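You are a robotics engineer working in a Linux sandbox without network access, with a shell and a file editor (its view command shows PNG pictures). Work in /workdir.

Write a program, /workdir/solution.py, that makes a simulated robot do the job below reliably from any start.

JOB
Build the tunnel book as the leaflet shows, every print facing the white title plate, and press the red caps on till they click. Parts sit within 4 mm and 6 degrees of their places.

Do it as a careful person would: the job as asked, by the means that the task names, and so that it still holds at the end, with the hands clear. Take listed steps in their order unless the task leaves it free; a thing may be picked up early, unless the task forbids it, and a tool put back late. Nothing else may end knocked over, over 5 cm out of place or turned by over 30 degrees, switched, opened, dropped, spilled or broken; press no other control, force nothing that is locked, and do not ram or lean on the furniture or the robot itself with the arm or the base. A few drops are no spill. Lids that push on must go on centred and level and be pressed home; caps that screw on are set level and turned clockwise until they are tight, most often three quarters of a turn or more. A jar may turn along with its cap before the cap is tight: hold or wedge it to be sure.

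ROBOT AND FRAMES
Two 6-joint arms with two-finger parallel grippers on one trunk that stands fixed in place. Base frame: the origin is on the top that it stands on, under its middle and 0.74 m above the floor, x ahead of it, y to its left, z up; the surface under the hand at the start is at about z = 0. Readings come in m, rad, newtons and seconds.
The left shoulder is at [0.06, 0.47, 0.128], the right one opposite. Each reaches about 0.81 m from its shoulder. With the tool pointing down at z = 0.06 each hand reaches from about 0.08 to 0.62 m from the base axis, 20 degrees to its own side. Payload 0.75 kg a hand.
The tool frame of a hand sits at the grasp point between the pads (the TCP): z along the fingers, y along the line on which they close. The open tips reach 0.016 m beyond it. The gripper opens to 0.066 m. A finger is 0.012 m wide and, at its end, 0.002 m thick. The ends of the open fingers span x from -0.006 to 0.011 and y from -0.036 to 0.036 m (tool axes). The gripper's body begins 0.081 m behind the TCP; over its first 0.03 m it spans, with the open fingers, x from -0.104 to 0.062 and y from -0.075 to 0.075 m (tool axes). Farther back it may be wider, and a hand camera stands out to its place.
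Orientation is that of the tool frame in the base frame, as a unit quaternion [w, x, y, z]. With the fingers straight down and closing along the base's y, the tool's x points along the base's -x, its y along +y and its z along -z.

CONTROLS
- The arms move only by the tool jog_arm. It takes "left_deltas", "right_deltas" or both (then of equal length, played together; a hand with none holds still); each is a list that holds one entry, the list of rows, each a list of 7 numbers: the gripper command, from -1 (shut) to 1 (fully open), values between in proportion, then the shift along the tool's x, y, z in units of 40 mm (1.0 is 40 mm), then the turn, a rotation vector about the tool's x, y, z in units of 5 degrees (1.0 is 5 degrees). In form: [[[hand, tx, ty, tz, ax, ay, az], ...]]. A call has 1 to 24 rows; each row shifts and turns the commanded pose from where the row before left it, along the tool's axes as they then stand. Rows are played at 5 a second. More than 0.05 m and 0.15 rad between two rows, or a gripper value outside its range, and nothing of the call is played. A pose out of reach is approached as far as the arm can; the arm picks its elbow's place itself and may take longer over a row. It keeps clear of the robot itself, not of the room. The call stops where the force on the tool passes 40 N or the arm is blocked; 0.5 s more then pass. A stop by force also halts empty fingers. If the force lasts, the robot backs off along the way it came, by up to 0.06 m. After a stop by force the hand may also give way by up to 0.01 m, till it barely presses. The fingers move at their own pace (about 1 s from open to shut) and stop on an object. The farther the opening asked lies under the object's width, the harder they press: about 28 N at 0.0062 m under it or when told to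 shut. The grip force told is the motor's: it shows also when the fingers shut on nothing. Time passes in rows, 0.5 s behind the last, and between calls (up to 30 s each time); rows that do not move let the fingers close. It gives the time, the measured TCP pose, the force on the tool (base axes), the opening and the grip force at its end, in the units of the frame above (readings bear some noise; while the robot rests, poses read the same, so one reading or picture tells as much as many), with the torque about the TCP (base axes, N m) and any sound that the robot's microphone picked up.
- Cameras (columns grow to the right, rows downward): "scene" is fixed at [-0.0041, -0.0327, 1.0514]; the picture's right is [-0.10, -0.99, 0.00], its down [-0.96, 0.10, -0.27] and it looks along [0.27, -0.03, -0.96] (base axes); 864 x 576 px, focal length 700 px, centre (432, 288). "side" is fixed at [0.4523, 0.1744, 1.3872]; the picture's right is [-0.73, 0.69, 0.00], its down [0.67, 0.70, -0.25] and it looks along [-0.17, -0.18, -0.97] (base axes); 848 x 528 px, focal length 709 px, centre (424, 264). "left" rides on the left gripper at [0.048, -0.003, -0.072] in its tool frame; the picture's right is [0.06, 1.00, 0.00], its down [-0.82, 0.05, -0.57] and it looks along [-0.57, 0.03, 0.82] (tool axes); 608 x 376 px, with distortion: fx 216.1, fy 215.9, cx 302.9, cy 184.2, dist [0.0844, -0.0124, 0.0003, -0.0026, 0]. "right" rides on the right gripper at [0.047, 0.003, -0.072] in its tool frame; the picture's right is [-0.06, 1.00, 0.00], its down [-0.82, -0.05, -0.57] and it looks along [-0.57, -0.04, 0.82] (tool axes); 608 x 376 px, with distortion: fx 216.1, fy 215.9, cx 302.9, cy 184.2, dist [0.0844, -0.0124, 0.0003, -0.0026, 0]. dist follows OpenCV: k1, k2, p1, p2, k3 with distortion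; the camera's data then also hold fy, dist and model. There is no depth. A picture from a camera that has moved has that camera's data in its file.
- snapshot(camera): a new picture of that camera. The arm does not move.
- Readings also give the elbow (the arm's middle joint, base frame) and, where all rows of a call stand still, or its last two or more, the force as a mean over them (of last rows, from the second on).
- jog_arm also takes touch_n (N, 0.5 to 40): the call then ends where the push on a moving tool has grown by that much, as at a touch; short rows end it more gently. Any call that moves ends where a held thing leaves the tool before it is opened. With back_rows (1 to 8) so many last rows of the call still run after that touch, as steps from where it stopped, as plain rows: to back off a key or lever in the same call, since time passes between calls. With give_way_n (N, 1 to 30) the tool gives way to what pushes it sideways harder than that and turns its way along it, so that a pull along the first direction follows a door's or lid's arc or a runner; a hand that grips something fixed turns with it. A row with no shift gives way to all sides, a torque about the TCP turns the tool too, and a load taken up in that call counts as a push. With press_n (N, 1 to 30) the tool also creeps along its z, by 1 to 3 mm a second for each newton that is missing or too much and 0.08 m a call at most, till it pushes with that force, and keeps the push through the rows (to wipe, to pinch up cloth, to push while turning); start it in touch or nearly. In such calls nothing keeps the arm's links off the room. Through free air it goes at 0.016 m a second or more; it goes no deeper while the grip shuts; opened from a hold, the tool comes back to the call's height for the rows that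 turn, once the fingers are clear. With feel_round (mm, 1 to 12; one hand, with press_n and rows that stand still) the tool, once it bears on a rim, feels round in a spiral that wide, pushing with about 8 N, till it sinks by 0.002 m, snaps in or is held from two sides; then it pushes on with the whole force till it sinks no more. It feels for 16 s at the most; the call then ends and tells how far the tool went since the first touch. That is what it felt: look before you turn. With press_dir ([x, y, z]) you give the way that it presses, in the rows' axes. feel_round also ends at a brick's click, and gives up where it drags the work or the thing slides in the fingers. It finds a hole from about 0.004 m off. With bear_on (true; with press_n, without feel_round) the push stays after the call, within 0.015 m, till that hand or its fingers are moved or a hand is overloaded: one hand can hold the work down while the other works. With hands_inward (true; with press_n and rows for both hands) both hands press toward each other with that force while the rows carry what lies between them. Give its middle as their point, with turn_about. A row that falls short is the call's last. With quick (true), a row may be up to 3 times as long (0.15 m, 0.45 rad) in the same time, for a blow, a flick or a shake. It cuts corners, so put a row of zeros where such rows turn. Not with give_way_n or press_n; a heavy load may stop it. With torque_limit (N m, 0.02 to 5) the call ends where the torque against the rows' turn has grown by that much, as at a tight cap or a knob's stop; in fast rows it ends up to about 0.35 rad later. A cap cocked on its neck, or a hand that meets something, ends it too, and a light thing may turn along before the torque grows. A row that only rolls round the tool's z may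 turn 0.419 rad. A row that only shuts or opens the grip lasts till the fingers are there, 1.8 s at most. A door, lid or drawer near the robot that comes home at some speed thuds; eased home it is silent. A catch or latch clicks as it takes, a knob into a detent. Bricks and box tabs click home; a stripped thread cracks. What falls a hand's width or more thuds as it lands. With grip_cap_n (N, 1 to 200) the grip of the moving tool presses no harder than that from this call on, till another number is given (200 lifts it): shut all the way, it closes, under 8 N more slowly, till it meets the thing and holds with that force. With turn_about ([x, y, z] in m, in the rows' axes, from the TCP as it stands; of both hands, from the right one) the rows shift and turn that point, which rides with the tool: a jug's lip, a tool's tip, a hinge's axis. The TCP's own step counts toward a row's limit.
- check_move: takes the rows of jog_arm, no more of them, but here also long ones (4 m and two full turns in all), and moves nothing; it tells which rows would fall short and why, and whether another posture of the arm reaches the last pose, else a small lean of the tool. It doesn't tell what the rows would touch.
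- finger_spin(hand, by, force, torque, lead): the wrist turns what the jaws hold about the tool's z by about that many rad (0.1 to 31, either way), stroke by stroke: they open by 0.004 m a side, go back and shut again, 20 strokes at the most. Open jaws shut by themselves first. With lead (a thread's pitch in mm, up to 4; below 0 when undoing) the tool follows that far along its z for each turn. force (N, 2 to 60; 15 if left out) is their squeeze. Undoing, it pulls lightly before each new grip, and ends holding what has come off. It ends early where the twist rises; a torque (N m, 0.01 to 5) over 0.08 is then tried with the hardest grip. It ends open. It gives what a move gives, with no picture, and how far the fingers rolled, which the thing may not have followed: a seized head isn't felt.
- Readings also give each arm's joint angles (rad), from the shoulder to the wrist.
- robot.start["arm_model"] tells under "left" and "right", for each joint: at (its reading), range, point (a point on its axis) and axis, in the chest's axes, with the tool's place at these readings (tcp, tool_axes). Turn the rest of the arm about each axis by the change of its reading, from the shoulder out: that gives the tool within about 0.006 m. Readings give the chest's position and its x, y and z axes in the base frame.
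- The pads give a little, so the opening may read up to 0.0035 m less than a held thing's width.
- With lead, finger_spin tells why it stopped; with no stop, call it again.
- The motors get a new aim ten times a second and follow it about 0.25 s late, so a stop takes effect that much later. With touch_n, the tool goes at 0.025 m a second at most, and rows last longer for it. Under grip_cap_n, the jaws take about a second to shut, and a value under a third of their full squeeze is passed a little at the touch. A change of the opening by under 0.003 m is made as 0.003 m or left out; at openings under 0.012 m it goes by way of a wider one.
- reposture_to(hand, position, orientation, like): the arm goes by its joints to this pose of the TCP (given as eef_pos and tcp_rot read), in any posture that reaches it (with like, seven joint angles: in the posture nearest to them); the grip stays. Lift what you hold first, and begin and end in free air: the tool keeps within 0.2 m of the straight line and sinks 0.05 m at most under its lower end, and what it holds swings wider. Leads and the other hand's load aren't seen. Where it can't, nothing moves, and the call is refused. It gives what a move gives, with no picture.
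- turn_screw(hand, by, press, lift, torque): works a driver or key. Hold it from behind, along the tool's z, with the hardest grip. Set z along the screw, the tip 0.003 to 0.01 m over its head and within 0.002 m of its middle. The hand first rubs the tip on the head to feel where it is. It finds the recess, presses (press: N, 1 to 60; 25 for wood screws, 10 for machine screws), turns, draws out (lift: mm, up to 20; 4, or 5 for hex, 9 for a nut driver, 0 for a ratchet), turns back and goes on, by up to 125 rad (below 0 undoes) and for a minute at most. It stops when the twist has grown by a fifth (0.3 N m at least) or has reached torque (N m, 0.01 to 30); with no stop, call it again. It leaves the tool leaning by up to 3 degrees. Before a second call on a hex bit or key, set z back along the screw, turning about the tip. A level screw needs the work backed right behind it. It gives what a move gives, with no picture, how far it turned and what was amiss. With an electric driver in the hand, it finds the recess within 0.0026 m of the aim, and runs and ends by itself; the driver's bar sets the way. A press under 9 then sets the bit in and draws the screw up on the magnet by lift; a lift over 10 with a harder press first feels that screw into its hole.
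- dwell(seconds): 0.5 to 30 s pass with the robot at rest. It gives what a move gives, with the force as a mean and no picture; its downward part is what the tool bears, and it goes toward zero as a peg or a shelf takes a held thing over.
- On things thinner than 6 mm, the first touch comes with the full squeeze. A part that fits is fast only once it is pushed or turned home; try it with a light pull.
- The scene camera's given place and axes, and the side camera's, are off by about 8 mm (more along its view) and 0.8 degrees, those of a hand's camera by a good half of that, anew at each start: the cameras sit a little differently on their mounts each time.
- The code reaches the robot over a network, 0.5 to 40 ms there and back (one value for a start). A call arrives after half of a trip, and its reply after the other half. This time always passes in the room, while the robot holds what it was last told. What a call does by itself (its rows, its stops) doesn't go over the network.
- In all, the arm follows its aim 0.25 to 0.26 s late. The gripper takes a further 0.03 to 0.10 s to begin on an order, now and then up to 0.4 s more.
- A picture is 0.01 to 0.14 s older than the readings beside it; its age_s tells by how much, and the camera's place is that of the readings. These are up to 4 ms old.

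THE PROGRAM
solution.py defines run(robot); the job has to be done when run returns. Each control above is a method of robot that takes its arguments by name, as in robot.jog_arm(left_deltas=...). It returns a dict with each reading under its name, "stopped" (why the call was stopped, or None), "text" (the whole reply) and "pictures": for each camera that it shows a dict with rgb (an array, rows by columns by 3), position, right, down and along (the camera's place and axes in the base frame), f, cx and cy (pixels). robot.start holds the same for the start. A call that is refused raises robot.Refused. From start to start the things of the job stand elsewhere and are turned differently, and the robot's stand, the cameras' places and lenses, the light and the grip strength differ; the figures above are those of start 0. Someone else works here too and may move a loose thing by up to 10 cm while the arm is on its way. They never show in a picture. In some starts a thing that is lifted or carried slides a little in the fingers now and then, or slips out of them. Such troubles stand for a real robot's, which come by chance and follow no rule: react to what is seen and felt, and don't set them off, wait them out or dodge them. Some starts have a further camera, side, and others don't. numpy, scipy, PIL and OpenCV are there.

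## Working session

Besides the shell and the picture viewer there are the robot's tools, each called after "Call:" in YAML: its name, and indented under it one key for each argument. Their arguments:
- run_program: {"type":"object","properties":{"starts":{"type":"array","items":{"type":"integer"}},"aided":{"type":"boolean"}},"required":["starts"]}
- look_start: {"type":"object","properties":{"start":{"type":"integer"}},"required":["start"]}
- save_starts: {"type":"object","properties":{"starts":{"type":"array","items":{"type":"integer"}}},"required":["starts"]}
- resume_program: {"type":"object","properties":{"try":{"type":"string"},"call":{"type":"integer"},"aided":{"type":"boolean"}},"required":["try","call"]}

Start 0 reads:
time: 0.0
left_eef_pos: [0.3371, 0.1105, 0.2351]
left_tcp_rot: [-0.003, 0.0, 1.0, 0.005]
left_ft_force: [0.1, 0.2, -0.1]
left_torque: [0.06, -0.01, 0.0]
left_opening: 0.0659
left_grip_force: 0.1
left_joint angles: [0.915, 0.356, 0.0, 1.061, 0.0, 1.738, 0.913]
left_elbow: [0.1579, 0.3431, 0.3889]
right_eef_pos: [0.3915, -0.2848, 0.2358]
right_tcp_rot: [-0.005, -0.001, 1.0, -0.003]
right_ft_force: [0.2, -0.2, -0.2]
right_torque: [0.06, -0.02, 0.0]
right_opening: 0.0659
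right_grip_force: 0.2
right_joint angles: [0.51, 0.077, 0.0, 1.45, 0.0, 1.627, 0.508]
right_elbow: [0.132, -0.43, 0.4231]
chest position: [-0.0001, -0.0001, 0.128]
chest axes: [[1.0, 0.0, 0.0], [0.0, 1.0, 0.0], [0.0, 0.0, 1.0]]
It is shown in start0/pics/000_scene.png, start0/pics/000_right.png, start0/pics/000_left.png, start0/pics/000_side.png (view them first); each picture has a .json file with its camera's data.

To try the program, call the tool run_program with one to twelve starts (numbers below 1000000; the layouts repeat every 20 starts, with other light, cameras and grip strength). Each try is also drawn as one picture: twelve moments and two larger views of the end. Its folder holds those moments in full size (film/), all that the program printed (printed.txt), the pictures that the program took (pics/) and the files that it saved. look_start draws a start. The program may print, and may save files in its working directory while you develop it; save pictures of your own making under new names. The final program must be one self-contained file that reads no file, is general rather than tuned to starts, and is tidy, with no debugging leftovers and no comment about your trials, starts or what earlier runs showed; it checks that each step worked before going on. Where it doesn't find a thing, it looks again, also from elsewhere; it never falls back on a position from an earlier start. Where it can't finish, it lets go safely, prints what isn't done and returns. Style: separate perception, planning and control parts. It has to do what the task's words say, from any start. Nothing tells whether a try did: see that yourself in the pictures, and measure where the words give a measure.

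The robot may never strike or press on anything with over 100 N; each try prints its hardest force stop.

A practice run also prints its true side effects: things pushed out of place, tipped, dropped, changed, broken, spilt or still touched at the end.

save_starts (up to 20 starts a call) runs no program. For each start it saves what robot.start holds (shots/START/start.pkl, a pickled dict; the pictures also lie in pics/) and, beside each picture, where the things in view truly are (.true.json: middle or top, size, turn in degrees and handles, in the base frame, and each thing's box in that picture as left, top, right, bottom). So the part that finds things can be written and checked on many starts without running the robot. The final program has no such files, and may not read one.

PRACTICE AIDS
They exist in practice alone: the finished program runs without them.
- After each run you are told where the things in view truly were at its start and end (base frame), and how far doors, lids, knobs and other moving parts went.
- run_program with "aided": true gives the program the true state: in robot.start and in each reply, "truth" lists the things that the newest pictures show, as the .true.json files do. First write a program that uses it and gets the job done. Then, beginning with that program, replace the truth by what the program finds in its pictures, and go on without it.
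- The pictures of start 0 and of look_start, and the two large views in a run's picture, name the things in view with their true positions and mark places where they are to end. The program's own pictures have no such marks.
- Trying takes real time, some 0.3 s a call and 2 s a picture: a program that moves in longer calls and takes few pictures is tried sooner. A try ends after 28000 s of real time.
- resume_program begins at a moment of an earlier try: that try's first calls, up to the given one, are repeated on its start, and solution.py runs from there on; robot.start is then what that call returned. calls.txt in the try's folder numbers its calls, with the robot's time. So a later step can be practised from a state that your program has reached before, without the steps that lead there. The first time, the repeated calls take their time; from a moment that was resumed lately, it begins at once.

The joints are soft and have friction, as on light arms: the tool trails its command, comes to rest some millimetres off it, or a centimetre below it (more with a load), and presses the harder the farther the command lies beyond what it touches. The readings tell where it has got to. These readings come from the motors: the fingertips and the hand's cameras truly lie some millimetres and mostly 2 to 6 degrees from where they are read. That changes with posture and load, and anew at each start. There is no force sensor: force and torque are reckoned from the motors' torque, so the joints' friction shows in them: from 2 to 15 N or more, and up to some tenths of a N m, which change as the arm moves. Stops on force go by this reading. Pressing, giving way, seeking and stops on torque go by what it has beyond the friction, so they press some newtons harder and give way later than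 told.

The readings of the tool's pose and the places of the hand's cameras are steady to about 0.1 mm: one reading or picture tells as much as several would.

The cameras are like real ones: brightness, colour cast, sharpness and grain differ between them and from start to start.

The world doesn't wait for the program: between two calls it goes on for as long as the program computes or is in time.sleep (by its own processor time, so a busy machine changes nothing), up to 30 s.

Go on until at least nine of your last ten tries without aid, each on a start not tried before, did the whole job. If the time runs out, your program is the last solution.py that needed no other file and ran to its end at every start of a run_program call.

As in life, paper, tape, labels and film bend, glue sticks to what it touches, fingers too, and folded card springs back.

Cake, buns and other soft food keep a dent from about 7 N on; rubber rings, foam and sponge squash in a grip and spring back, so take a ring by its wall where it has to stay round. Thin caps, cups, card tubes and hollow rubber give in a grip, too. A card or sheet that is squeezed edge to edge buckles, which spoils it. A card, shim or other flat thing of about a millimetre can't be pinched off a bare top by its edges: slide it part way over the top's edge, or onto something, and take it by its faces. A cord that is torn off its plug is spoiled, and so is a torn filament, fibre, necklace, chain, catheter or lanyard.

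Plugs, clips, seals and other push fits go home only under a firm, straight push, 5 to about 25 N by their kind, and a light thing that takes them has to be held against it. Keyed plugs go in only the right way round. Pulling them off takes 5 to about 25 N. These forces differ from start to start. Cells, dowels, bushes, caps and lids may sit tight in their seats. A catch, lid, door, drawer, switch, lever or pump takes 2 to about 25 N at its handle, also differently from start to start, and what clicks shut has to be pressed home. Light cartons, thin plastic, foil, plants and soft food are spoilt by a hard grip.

```bash
cd /workdir; ls -laR . | head -60; for f in start0/pics/*.json; do echo $f; cat $f; echo; done; nproc; free -g; python3 -V; pip list 2>/dev/null
```

```text
.:
total 16
drwxr-xr-x  4 agent agent 4096 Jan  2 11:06 .
drwxr-xr-x 22 root  root  4096 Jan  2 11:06 ..
drwxr-xr-x  2 agent agent 4096 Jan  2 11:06 pics
drwxr-xr-x  3 agent agent 4096 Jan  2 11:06 start0

./pics:
total 8
drwxr-xr-x 2 agent agent 4096 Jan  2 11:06 .
drwxr-xr-x 4 agent agent 4096 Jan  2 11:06 ..

./start0:
total 12
drwxr-xr-x 3 agent agent 4096 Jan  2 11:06 .
drwxr-xr-x 4 agent agent 4096 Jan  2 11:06 ..
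drwxr-xr-x 2 agent agent 4096 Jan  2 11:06 pics

./start0/pics:
total 2104
drwxr-xr-x 2 agent agent   4096 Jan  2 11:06 .
drwxr-xr-x 3 agent agent   4096 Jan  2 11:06 ..
-rw-r--r-- 1 agent agent    276 Jan  1  1970 000_left.json
-rw-r--r-- 1 agent agent 285159 Jan  1  1970 000_left.png
-rw-r--r-- 1 agent agent    278 Jan  1  1970 000_right.json
-rw-r--r-- 1 agent agent 321377 Jan  1  1970 000_right.png
-rw-r--r-- 1 agent agent    201 Jan  1  1970 000_scene.json
-rw-r--r-- 1 agent agent 847947 Jan  1  1970 000_scene.png
-rw-r--r-- 1 agent agent    198 Jan  1  1970 000_side.json
-rw-r--r-- 1 agent agent 666558 Jan  1  1970 000_side.png
start0/pics/000_left.json
{"position": [0.2913, 0.1059, 0.3075], "right": [-0.0594, 0.9982, 0.0108], "down": [0.8212, 0.0428, 0.5689], "along": [0.5674, 0.0427, -0.8224], "f": 216.1, "cx": 302.9, "cy": 184.2, "fy": 215.9, "dist": [0.0844, -0.0124, 0.0003, -0.0026, 0], "model": "radial", "age_s": 0.02}
start0/pics/000_right.json
{"position": [0.3449, -0.282, 0.3083], "right": [0.0586, 0.9983, -0.0067], "down": [0.8231, -0.0445, 0.566], "along": [0.5647, -0.0387, -0.8243], "f": 216.1, "cx": 302.9, "cy": 184.2, "fy": 215.9, "dist": [0.0844, -0.0124, 0.0003, -0.0026, 0], "model": "radial", "age_s": 0.032}
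start0/pics/000_scene.json
{"position": [-0.0041, -0.0327, 1.0514], "right": [-0.1034, -0.9946, 0.0], "down": [-0.9567, 0.0994, -0.2736], "along": [0.2721, -0.0283, -0.9618], "f": 699.7, "cx": 432.0, "cy": 288.0, "age_s": 0.098}
start0/pics/000_side.json
{"position": [0.4523, 0.1744, 1.3872], "right": [-0.7251, 0.6887, 0.0], "down": [0.6672, 0.7024, -0.2479], "along": [-0.1707, -0.1797, -0.9688], "f": 708.6, "cx": 424.0, "cy": 264.0, "age_s": 0.048}
2
               total        used        free      shared  buff/cache   available
Mem:               3           0           3           0           0           3
Swap:              0           0           0
Python 3.13.15
```

View /workdir/start0/pics/000_scene.png

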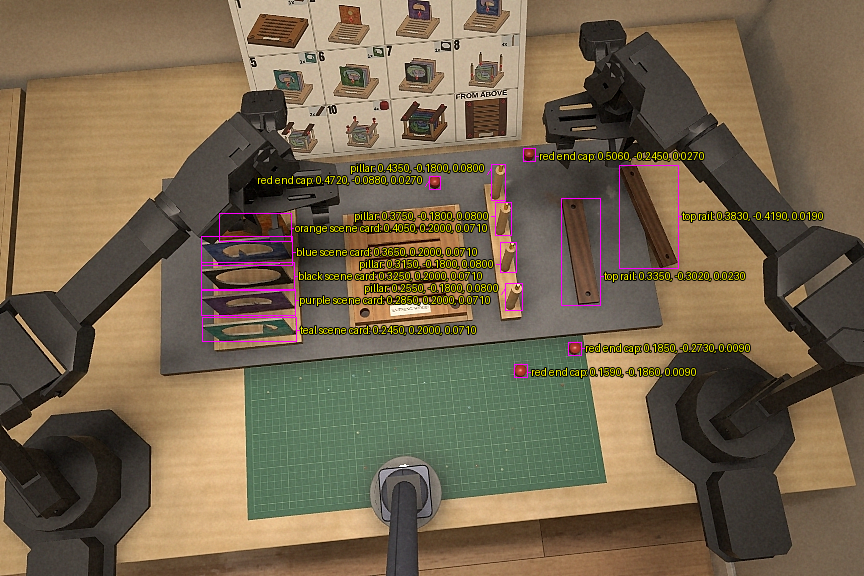

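View /workdir/start0/pics/000_side.png

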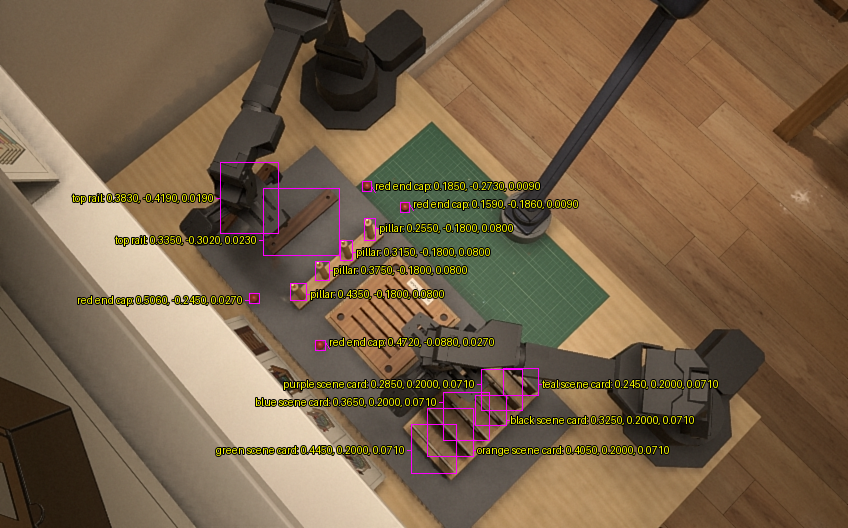

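View /workdir/start0/pics/000_left.png

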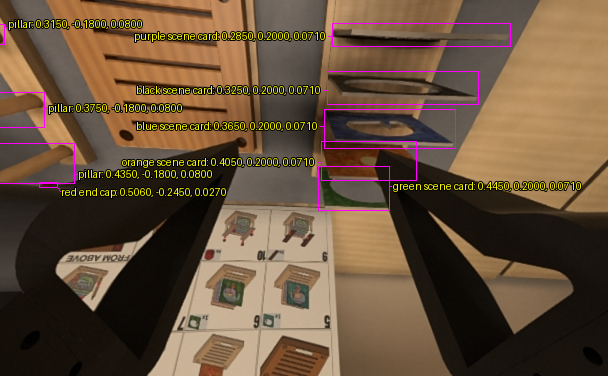

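View /workdir/start0/pics/000_right.png

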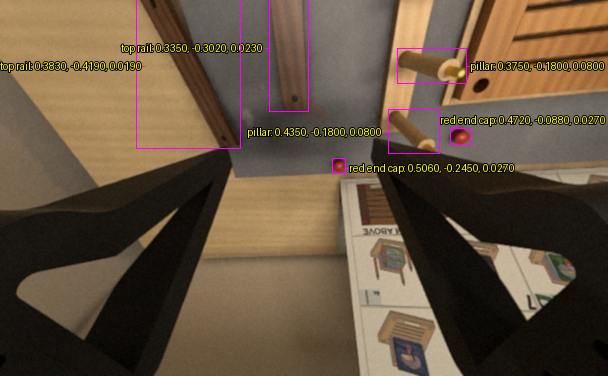

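Call:
save_starts:
  starts: [0,1,2,3,4,5,6,7,8,9,10,11,12,13,14,15,16,17,18,19]

```text
shots/0: start.pkl, pics/000_scene.true.json, pics/000_right.true.json, pics/000_left.true.json, pics/000_side.true.json
shots/1: start.pkl, pics/000_scene.true.json, pics/000_right.true.json, pics/000_left.true.json, pics/000_side.true.json
shots/2: start.pkl, pics/000_scene.true.json, pics/000_right.true.json, pics/000_left.true.json, pics/000_side.true.json
shots/3: start.pkl, pics/000_scene.true.json, pics/000_right.true.json, pics/000_left.true.json, pics/000_side.true.json
shots/4: start.pkl, pics/000_scene.true.json, pics/000_right.true.json, pics/000_left.true.json, pics/000_side.true.json
shots/5: start.pkl, pics/000_scene.true.json, pics/000_right.true.json, pics/000_left.true.json, pics/000_side.true.json
shots/6: start.pkl, pics/000_scene.true.json, pics/000_right.true.json, pics/000_left.true.json, pics/000_side.true.json
shots/7: start.pkl, pics/000_scene.true.json, pics/000_right.true.json, pics/000_left.true.json, pics/000_side.true.json
shots/8: start.pkl, pics/000_scene.true.json, pics/000_right.true.json, pics/000_left.true.json, pics/000_side.true.json
shots/9: start.pkl, pics/000_scene.true.json, pics/000_right.true.json, pics/000_left.true.json, pics/000_side.true.json
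shots/10: start.pkl, pics/000_scene.true.json, pics/000_right.true.json, pics/000_left.true.json, pics/000_side.true.json
shots/11: start.pkl, pics/000_scene.true.json, pics/000_right.true.json, pics/000_left.true.json, pics/000_side.true.json
shots/12: start.pkl, pics/000_scene.true.json, pics/000_right.true.json, pics/000_left.true.json, pics/000_side.true.json
shots/13: start.pkl, pics/000_scene.true.json, pics/000_right.true.json, pics/000_left.true.json, pics/000_side.true.json
shots/14: start.pkl, pics/000_scene.true.json, pics/000_right.true.json, pics/000_left.true.json, pics/000_side.true.json
shots/15: start.pkl, pics/000_scene.true.json, pics/000_right.true.json, pics/000_left.true.json, pics/000_side.true.json
shots/16: start.pkl, pics/000_scene.true.json, pics/000_right.true.json, pics/000_left.true.json, pics/000_side.true.json
shots/17: start.pkl, pics/000_scene.true.json, pics/000_right.true.json, pics/000_left.true.json, pics/000_side.true.json
shots/18: start.pkl, pics/000_scene.true.json, pics/000_right.true.json, pics/000_left.true.json, pics/000_side.true.json
shots/19: start.pkl, pics/000_scene.true.json, pics/000_right.true.json, pics/000_left.true.json, pics/000_side.true.json
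```

```bash
cd /workdir; python3 -c "
import numpy, scipy, cv2, PIL
print(numpy.__version__, scipy.__version__, cv2.__version__, PIL.__version__)
import importlib.util
for m in ['matplotlib','sklearn','torch','numba','mujoco','skimage']:
    print(m, importlib.util.find_spec(m) is not None)
"; which gcc g++ cc
```

```text
2.3.5 1.16.1 4.12.0 12.3.0
matplotlib False
sklearn False
torch False
numba False
mujoco True
skimage False
which: no gcc in (/usr/local/sbin:/usr/local/bin:/usr/sbin:/usr/bin:/sbin:/bin)
which: no g++ in (/usr/local/sbin:/usr/local/bin:/usr/sbin:/usr/bin:/sbin:/bin)
which: no cc in (/usr/local/sbin:/usr/local/bin:/usr/sbin:/usr/bin:/sbin:/bin)
```

```bash
cd /workdir; ls -la shots/0 shots/0/pics; cat shots/0/pics/000_scene.true.json; echo; python3 -c "
import pickle
s=pickle.load(open('shots/0/start.pkl','rb'))
for k,v in s.items():
    if k=='pictures':
        for c,p in v.items(): print(c,{a:(b if a!='rgb' else b.shape) for a,b in p.items()})
    else: print(k, v)
"
```

```text
shots/0:
total 4128
drwxr-xr-x  3 agent agent    4096 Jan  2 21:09 .
drwxr-xr-x 22 agent agent    4096 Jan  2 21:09 ..
drwxr-xr-x  2 agent agent    4096 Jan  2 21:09 pics
-rw-r--r--  1 agent agent 4213113 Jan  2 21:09 start.pkl

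shots/0/pics:
total 2144
drwxr-xr-x 2 agent agent   4096 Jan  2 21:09 .
drwxr-xr-x 3 agent agent   4096 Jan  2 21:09 ..
-rw-r--r-- 1 agent agent    276 Jan  1  1970 000_left.json
-rw-r--r-- 1 agent agent 284076 Jan  1  1970 000_left.png
-rw-r--r-- 1 agent agent   2555 Jan  1  1970 000_left.true.json
-rw-r--r-- 1 agent agent    278 Jan  1  1970 000_right.json
-rw-r--r-- 1 agent agent 330572 Jan  1  1970 000_right.png
-rw-r--r-- 1 agent agent   2477 Jan  1  1970 000_right.true.json
-rw-r--r-- 1 agent agent    201 Jan  1  1970 000_scene.json
-rw-r--r-- 1 agent agent 865032 Jan  1  1970 000_scene.png
-rw-r--r-- 1 agent agent   2741 Jan  1  1970 000_scene.true.json
-rw-r--r-- 1 agent agent    198 Jan  1  1970 000_side.json
-rw-r--r-- 1 agent agent 666231 Jan  1  1970 000_side.png
-rw-r--r-- 1 agent agent   2770 Jan  1  1970 000_side.true.json
{"time_s": 0.0, "things": [{"name": "black scene card", "centre": [0.325, 0.2, 0.071], "size": [0.11, 0.003, 0.105], "yaw": -90.0, "tilt": 0, "foot_top_z": [0.018, 0.123], "box": [201, 262, 294, 290]}, {"name": "green scene card", "centre": [0.445, 0.2, 0.071], "size": [0.11, 0.003, 0.105], "yaw": -90.0, "tilt": 0, "foot_top_z": [0.018, 0.123]}, {"name": "teal scene card", "centre": [0.245, 0.2, 0.071], "size": [0.11, 0.003, 0.105], "yaw": -90.0, "tilt": 0, "foot_top_z": [0.018, 0.123], "box": [202, 317, 296, 341]}, {"name": "blue scene card", "centre": [0.365, 0.2, 0.071], "size": [0.11, 0.003, 0.105], "yaw": -90.0, "tilt": 0, "foot_top_z": [0.018, 0.123], "box": [201, 236, 292, 265]}, {"name": "purple scene card", "centre": [0.285, 0.2, 0.071], "size": [0.11, 0.003, 0.105], "yaw": -90.0, "tilt": 0, "foot_top_z": [0.018, 0.123], "box": [201, 289, 295, 315]}, {"name": "orange scene card", "centre": [0.405, 0.2, 0.071], "size": [0.11, 0.003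, 0.105], "yaw": -90.0, "tilt": 0, "foot_top_z": [0.018, 0.123], "box": [219, 213, 291, 241]}, {"name": "pillar", "centre": [0.255, -0.18, 0.08], "size": [0.014, 0.014, 0.123], "yaw": 90.0, "tilt": 0, "foot_top_z": [0.018, 0.141], "box": [505, 283, 522, 310]}, {"name": "pillar", "centre": [0.315, -0.18, 0.08], "size": [0.014, 0.014, 0.123], "yaw": 90.0, "tilt": 0, "foot_top_z": [0.018, 0.141], "box": [500, 242, 516, 272]}, {"name": "pillar", "centre": [0.375, -0.18, 0.08], "size": [0.014, 0.014, 0.123], "yaw": 90.0, "tilt": 0, "foot_top_z": [0.018, 0.141], "box": [495, 202, 511, 235]}, {"name": "pillar", "centre": [0.435, -0.18, 0.08], "size": [0.014, 0.014, 0.123], "yaw": 90.0, "tilt": 0, "foot_top_z": [0.018, 0.141], "box": [491, 164, 505, 200]}, {"name": "top rail", "centre": [0.335, -0.302, 0.023], "size": [0.032, 0.172, 0.009], "yaw": -90.0, "tilt": 0, "foot_top_z": [0.018, 0.027], "box": [561, 198, 600, 305]}, {"name": "top rail", "centre": [0.383, -0.419, 0.019], "size": [0.032, 0.172, 0.009], "yaw": -74.0, "tilt": 23, "foot_top_z": [0.0, 0.038], "box": [619, 165, 678, 268]}, {"name": "red end cap", "centre": [0.185, -0.273, 0.009], "size": [0.018, 0.018, 0.017], "yaw": 177.0, "tilt": 0, "foot_top_z": [0.0, 0.017], "box": [568, 342, 581, 355]}, {"name": "red end cap", "centre": [0.159, -0.186, 0.009], "size": [0.018, 0.018, 0.017], "yaw": 9.0, "tilt": 0, "foot_top_z": [0.0, 0.017], "box": [514, 364, 527, 377]}, {"name": "red end cap", "centre": [0.506, -0.245, 0.027], "size": [0.018, 0.018, 0.017], "yaw": 35.0, "tilt": 0, "foot_top_z": [0.018, 0.035], "box": [523, 148, 535, 161]}, {"name": "red end cap", "centre": [0.472, -0.088, 0.027], "size": [0.018, 0.018, 0.017], "yaw": 53.0, "tilt": 0, "foot_top_z": [0.018, 0.035], "box": [429, 176, 440, 189]}]}
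stopped None
text time: 0.0
left_eef_pos: [0.3371, 0.1105, 0.2351]
left_tcp_rot: [-0.003, 0.0, 1.0, 0.005]
left_ft_force: [0.1, 0.2, -0.1]
left_torque: [0.06, -0.01, 0.0]
left_opening: 0.0659
left_grip_force: 0.1
left_joint angles: [0.915, 0.356, 0.0, 1.061, 0.0, 1.738, 0.913]
left_elbow: [0.1579, 0.3431, 0.3889]
right_eef_pos: [0.3915, -0.2848, 0.2358]
right_tcp_rot: [-0.005, -0.001, 1.0, -0.003]
right_ft_force: [0.2, -0.2, -0.2]
right_torque: [0.06, -0.02, 0.0]
right_opening: 0.0659
right_grip_force: 0.2
right_joint angles: [0.51, 0.077, 0.0, 1.45, 0.0, 1.627, 0.508]
right_elbow: [0.132, -0.43, 0.4231]
chest position: [-0.0001, -0.0001, 0.128]
chest axes: [[1.0, 0.0, 0.0], [0.0, 1.0, 0.0], [0.0, 0.0, 1.0]]
time 0.0
left_eef_pos [0.3371, 0.1105, 0.2351]
left_tcp_rot [-0.003, 0.0, 1.0, 0.005]
left_ft_force [0.1, 0.2, -0.1]
left_torque [0.06, -0.01, 0.0]
left_opening 0.0659
left_grip_force 0.1
left_joint angles [0.915, 0.356, 0.0, 1.061, 0.0, 1.738, 0.913]
left_elbow [0.1579, 0.3431, 0.3889]
right_eef_pos [0.3915, -0.2848, 0.2358]
right_tcp_rot [-0.005, -0.001, 1.0, -0.003]
right_ft_force [0.2, -0.2, -0.2]
right_torque [0.06, -0.02, 0.0]
right_opening 0.0659
right_grip_force 0.2
right_joint angles [0.51, 0.077, 0.0, 1.45, 0.0, 1.627, 0.508]
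right_elbow [0.132, -0.43, 0.4231]
chest position [-0.0001, -0.0001, 0.128]
chest axes [[1.0, 0.0, 0.0], [0.0, 1.0, 0.0], [0.0, 0.0, 1.0]]
scene {'position': array([-0.0041, -0.0327,  1.0514]), 'right': array([-0.1034, -0.9946,  0.    ]), 'down': array([-0.9567,  0.0994, -0.2736]), 'along': array([ 0.2721, -0.0283, -0.9618]), 'f': 699.7, 'cx': 432.0, 'cy': 288.0, 'age_s': 0.098, 'rgb': (576, 864, 3)}
right {'position': array([ 0.3449, -0.282 ,  0.3083]), 'right': array([ 0.0586,  0.9983, -0.0067]), 'down': array([ 0.8231, -0.0445,  0.566 ]), 'along': array([ 0.5647, -0.0387, -0.8243]), 'f': 216.1, 'cx': 302.9, 'cy': 184.2, 'fy': 215.9, 'dist': array([ 0.0844, -0.0124,  0.0003, -0.0026,  0.    ]), 'model': 'radial', 'age_s': 0.032, 'rgb': (376, 608, 3)}
left {'position': array([0.2913, 0.1059, 0.3075]), 'right': array([-0.0594,  0.9982,  0.0108]), 'down': array([0.8212, 0.0428, 0.5689]), 'along': array([ 0.5674,  0.0427, -0.8224]), 'f': 216.1, 'cx': 302.9, 'cy': 184.2, 'fy': 215.9, 'dist': array([ 0.0844, -0.0124,  0.0003, -0.0026,  0.    ]), 'model': 'radial', 'age_s': 0.02, 'rgb': (376, 608, 3)}
side {'position': array([0.4523, 0.1744, 1.3872]), 'right': array([-0.7251,  0.6887,  0.    ]), 'down': array([ 0.6672,  0.7024, -0.2479]), 'along': array([-0.1707, -0.1797, -0.9688]), 'f': 708.6, 'cx': 424.0, 'cy': 264.0, 'age_s': 0.048, 'rgb': (528, 848, 3)}
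arm_model {'left': {'at': [0.91455, 0.35535, 0.0, 1.06081, -0.00035, 1.7387, 0.91298], 'range': [[-3.05433, 3.05433], [-1.81514, 1.22173], [0.0, 0.0], [0.03491, 3.10669], [-3.05433, 3.05433], [-1.8326, 2.19911], [-3.05433, 3.05433]], 'point': [[0.06, 0.47, -0.048], [0.06, 0.47, 0.0], [0.06, 0.47, 0.0], [0.1577, 0.3431, 0.2606], [0.2783, 0.1865, 0.2914], [0.3386, 0.1082, 0.3068], [0.3378, 0.1093, 0.2021]], 'axis': [[0.0, 0.0, -1.0], [0.7923, 0.6101, 0.0], [0.0, 0.0, 0.0], [0.7923, 0.6101, 0.0], [-0.6029, 0.7828, -0.1541], [0.7923, 0.6102, 0.0003], [0.0078, -0.0107, 0.9999]], 'slides': [False, False, False, False, False, False, False], 'tcp': [0.3371, 0.1104, 0.1071], 'tool_axes': [[-1.0, 0.0006, 0.007], [0.0007, 0.9999, 0.0107], [-0.007, 0.0107, -0.9999]]}, 'right': {'at': [0.50894, 0.07662, 0.0, 1.45072, 0.00052, 1.627, 0.50702], 'range': [[-3.05433, 3.05433], [-1.81514, 1.22173], [0.0, 0.0], [0.03491, 3.10669], [-3.05433, 3.05433], [-1.8326, 2.19911], [-3.05433, 3.05433]], 'point': [[0.06, -0.47, -0.048], [0.06, -0.47, 0.0], [0.06, -0.47, 0.0], [0.1319, -0.4299, 0.2946], [0.3064, -0.3325, 0.3033], [0.3937, -0.2838, 0.3076], [0.3925, -0.2844, 0.2029]], 'axis': [[0.0, 0.0, 1.0], [-0.4872, 0.8733, 0.0], [0.0, 0.0, 0.0], [-0.4872, 0.8733, 0.0], [0.8724, 0.4868, 0.0433], [-0.4873, 0.8733, 0.0005], [-0.0115, -0.0058, -0.9999]], 'slides': [False, False, False, False, False, False, False], 'tcp': [0.3914, -0.285, 0.1079], 'tool_axes': [[-0.9999, -0.0011, 0.0107], [-0.0011, 1.0, -0.0058], [-0.0107, -0.0058, -0.9999]]}}
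```

```bash
cd /workdir; mkdir -p v; python3 -c "
import pickle, cv2, numpy as np
ims=[]
for i in range(20):
    s=pickle.load(open(f'shots/{i}/start.pkl','rb'))
    im=s['pictures']['scene']['rgb'][:,:,::-1].copy()
    p=s['pictures']['scene']
    print(i, im.shape, p['position'], p['along'], p['f'], s['left_eef_pos'], s['right_eef_pos'])
    cv2.putText(im,str(i),(10,40),0,1.2,(0,255,255),2)
    ims.append(cv2.resize(im,(864,576)))
for k in range(5):
    a=ims[4*k:4*k+4]
    cv2.imwrite(f'v/m{k}.png',np.vstack([np.hstack(a[:2]),np.hstack(a[2:])]))
"
```

```text
0 (576, 864, 3) [-0.0041 -0.0327  1.0514] [ 0.2721 -0.0283 -0.9618] 699.7 [0.3371, 0.1105, 0.2351] [0.3915, -0.2848, 0.2358]
1 (576, 864, 3) [0.6213 0.7097 0.5381] [-0.4108 -0.781  -0.4704] 791.3 [0.3351, 0.116, 0.2686] [0.3215, -0.149, 0.236]
2 (576, 864, 3) [0.5628 0.7033 0.3668] [-0.2771 -0.9322 -0.2329] 791.3 [0.2905, 0.0042, 0.2341] [0.3356, -0.249, 0.2358]
3 (576, 864, 3) [0.1292 0.7697 0.5214] [ 0.1571 -0.8668 -0.4732] 791.3 [0.3578, 0.2162, 0.2355] [0.3367, -0.1108, 0.2346]
4 (576, 864, 3) [-0.3981  0.5116  0.5514] [ 0.6799 -0.6037 -0.4164] 791.3 [0.3265, 0.1377, 0.2345] [0.3233, -0.1457, 0.2345]
5 (576, 864, 3) [0.6157 1.0957 0.4794] [-0.2956 -0.9166 -0.2691] 791.3 [0.332, 0.125, 0.2343] [0.3233, -0.144, 0.235]
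6 (576, 864, 3) [0.1779 0.7887 0.469 ] [ 0.1116 -0.9246 -0.3643] 791.3 [0.3374, 0.1103, 0.2636] [0.315, -0.1627, 0.2357]
7 (576, 864, 3) [0.1301 0.7673 0.512 ] [ 0.1485 -0.8957 -0.4191] 791.3 [0.3291, 0.1328, 0.2662] [0.3172, -0.1572, 0.2353]
8 (576, 864, 3) [0.1102 0.7212 0.4931] [ 0.2488 -0.8461 -0.4714] 791.3 [0.3331, 0.1205, 0.2351] [0.2779, -0.0859, 0.2807]
9 (576, 864, 3) [0.5296 0.7916 0.4393] [-0.3114 -0.8868 -0.3413] 791.3 [0.328, 0.1359, 0.2671] [0.3212, -0.1493, 0.235]
10 (576, 864, 3) [0.3794 0.7423 0.3404] [-0.0861 -0.9751 -0.2041] 791.3 [0.3488, 0.0615, 0.234] [0.3165, -0.1595, 0.2348]
11 (576, 864, 3) [0.0709 0.1854 1.0466] [ 0.1702 -0.208  -0.9632] 684.4 [0.3389, 0.1049, 0.2343] [0.3323, -0.1228, 0.2345]
12 (576, 864, 3) [0.204  0.7874 0.3987] [ 0.2102 -0.9292 -0.3039] 791.3 [0.3436, 0.0875, 0.2335] [0.3067, -0.1778, 0.2744]
13 (576, 864, 3) [0.2301 0.8003 0.4571] [ 0.0823 -0.9321 -0.3527] 791.3 [0.3245, 0.143, 0.2351] [0.2667, -0.1144, 0.2848]
14 (576, 864, 3) [0.5027 0.738  0.3401] [-0.3719 -0.9009 -0.224 ] 791.3 [0.34, 0.1021, 0.2349] [0.329, -0.1313, 0.2353]
15 (576, 864, 3) [0.4437 0.6249 0.531 ] [-0.1334 -0.8696 -0.4753] 784.6 [0.2895, 0.0226, 0.2343] [0.2693, -0.2302, 0.3313]
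16 (576, 864, 3) [-0.2613  0.6531  0.4055] [ 0.5393 -0.7973 -0.271 ] 791.3 [0.3079, 0.1759, 0.2358] [0.3293, -0.1301, 0.2353]
17 (576, 864, 3) [0.1494 0.7628 0.4637] [ 0.2311 -0.8796 -0.4158] 791.3 [0.3185, 0.1562, 0.2355] [0.3275, -0.1344, 0.2583]
18 (576, 864, 3) [-0.3006  0.6089  0.4829] [ 0.6025 -0.7198 -0.3448] 791.3 [0.3131, 0.1661, 0.2352] [0.332, -0.1229, 0.2356]
19 (576, 864, 3) [0.1331 0.7675 0.4792] [ 0.1642 -0.8997 -0.4046] 791.3 [0.3391, 0.1032, 0.2341] [0.3549, -0.2226, 0.2362]
```

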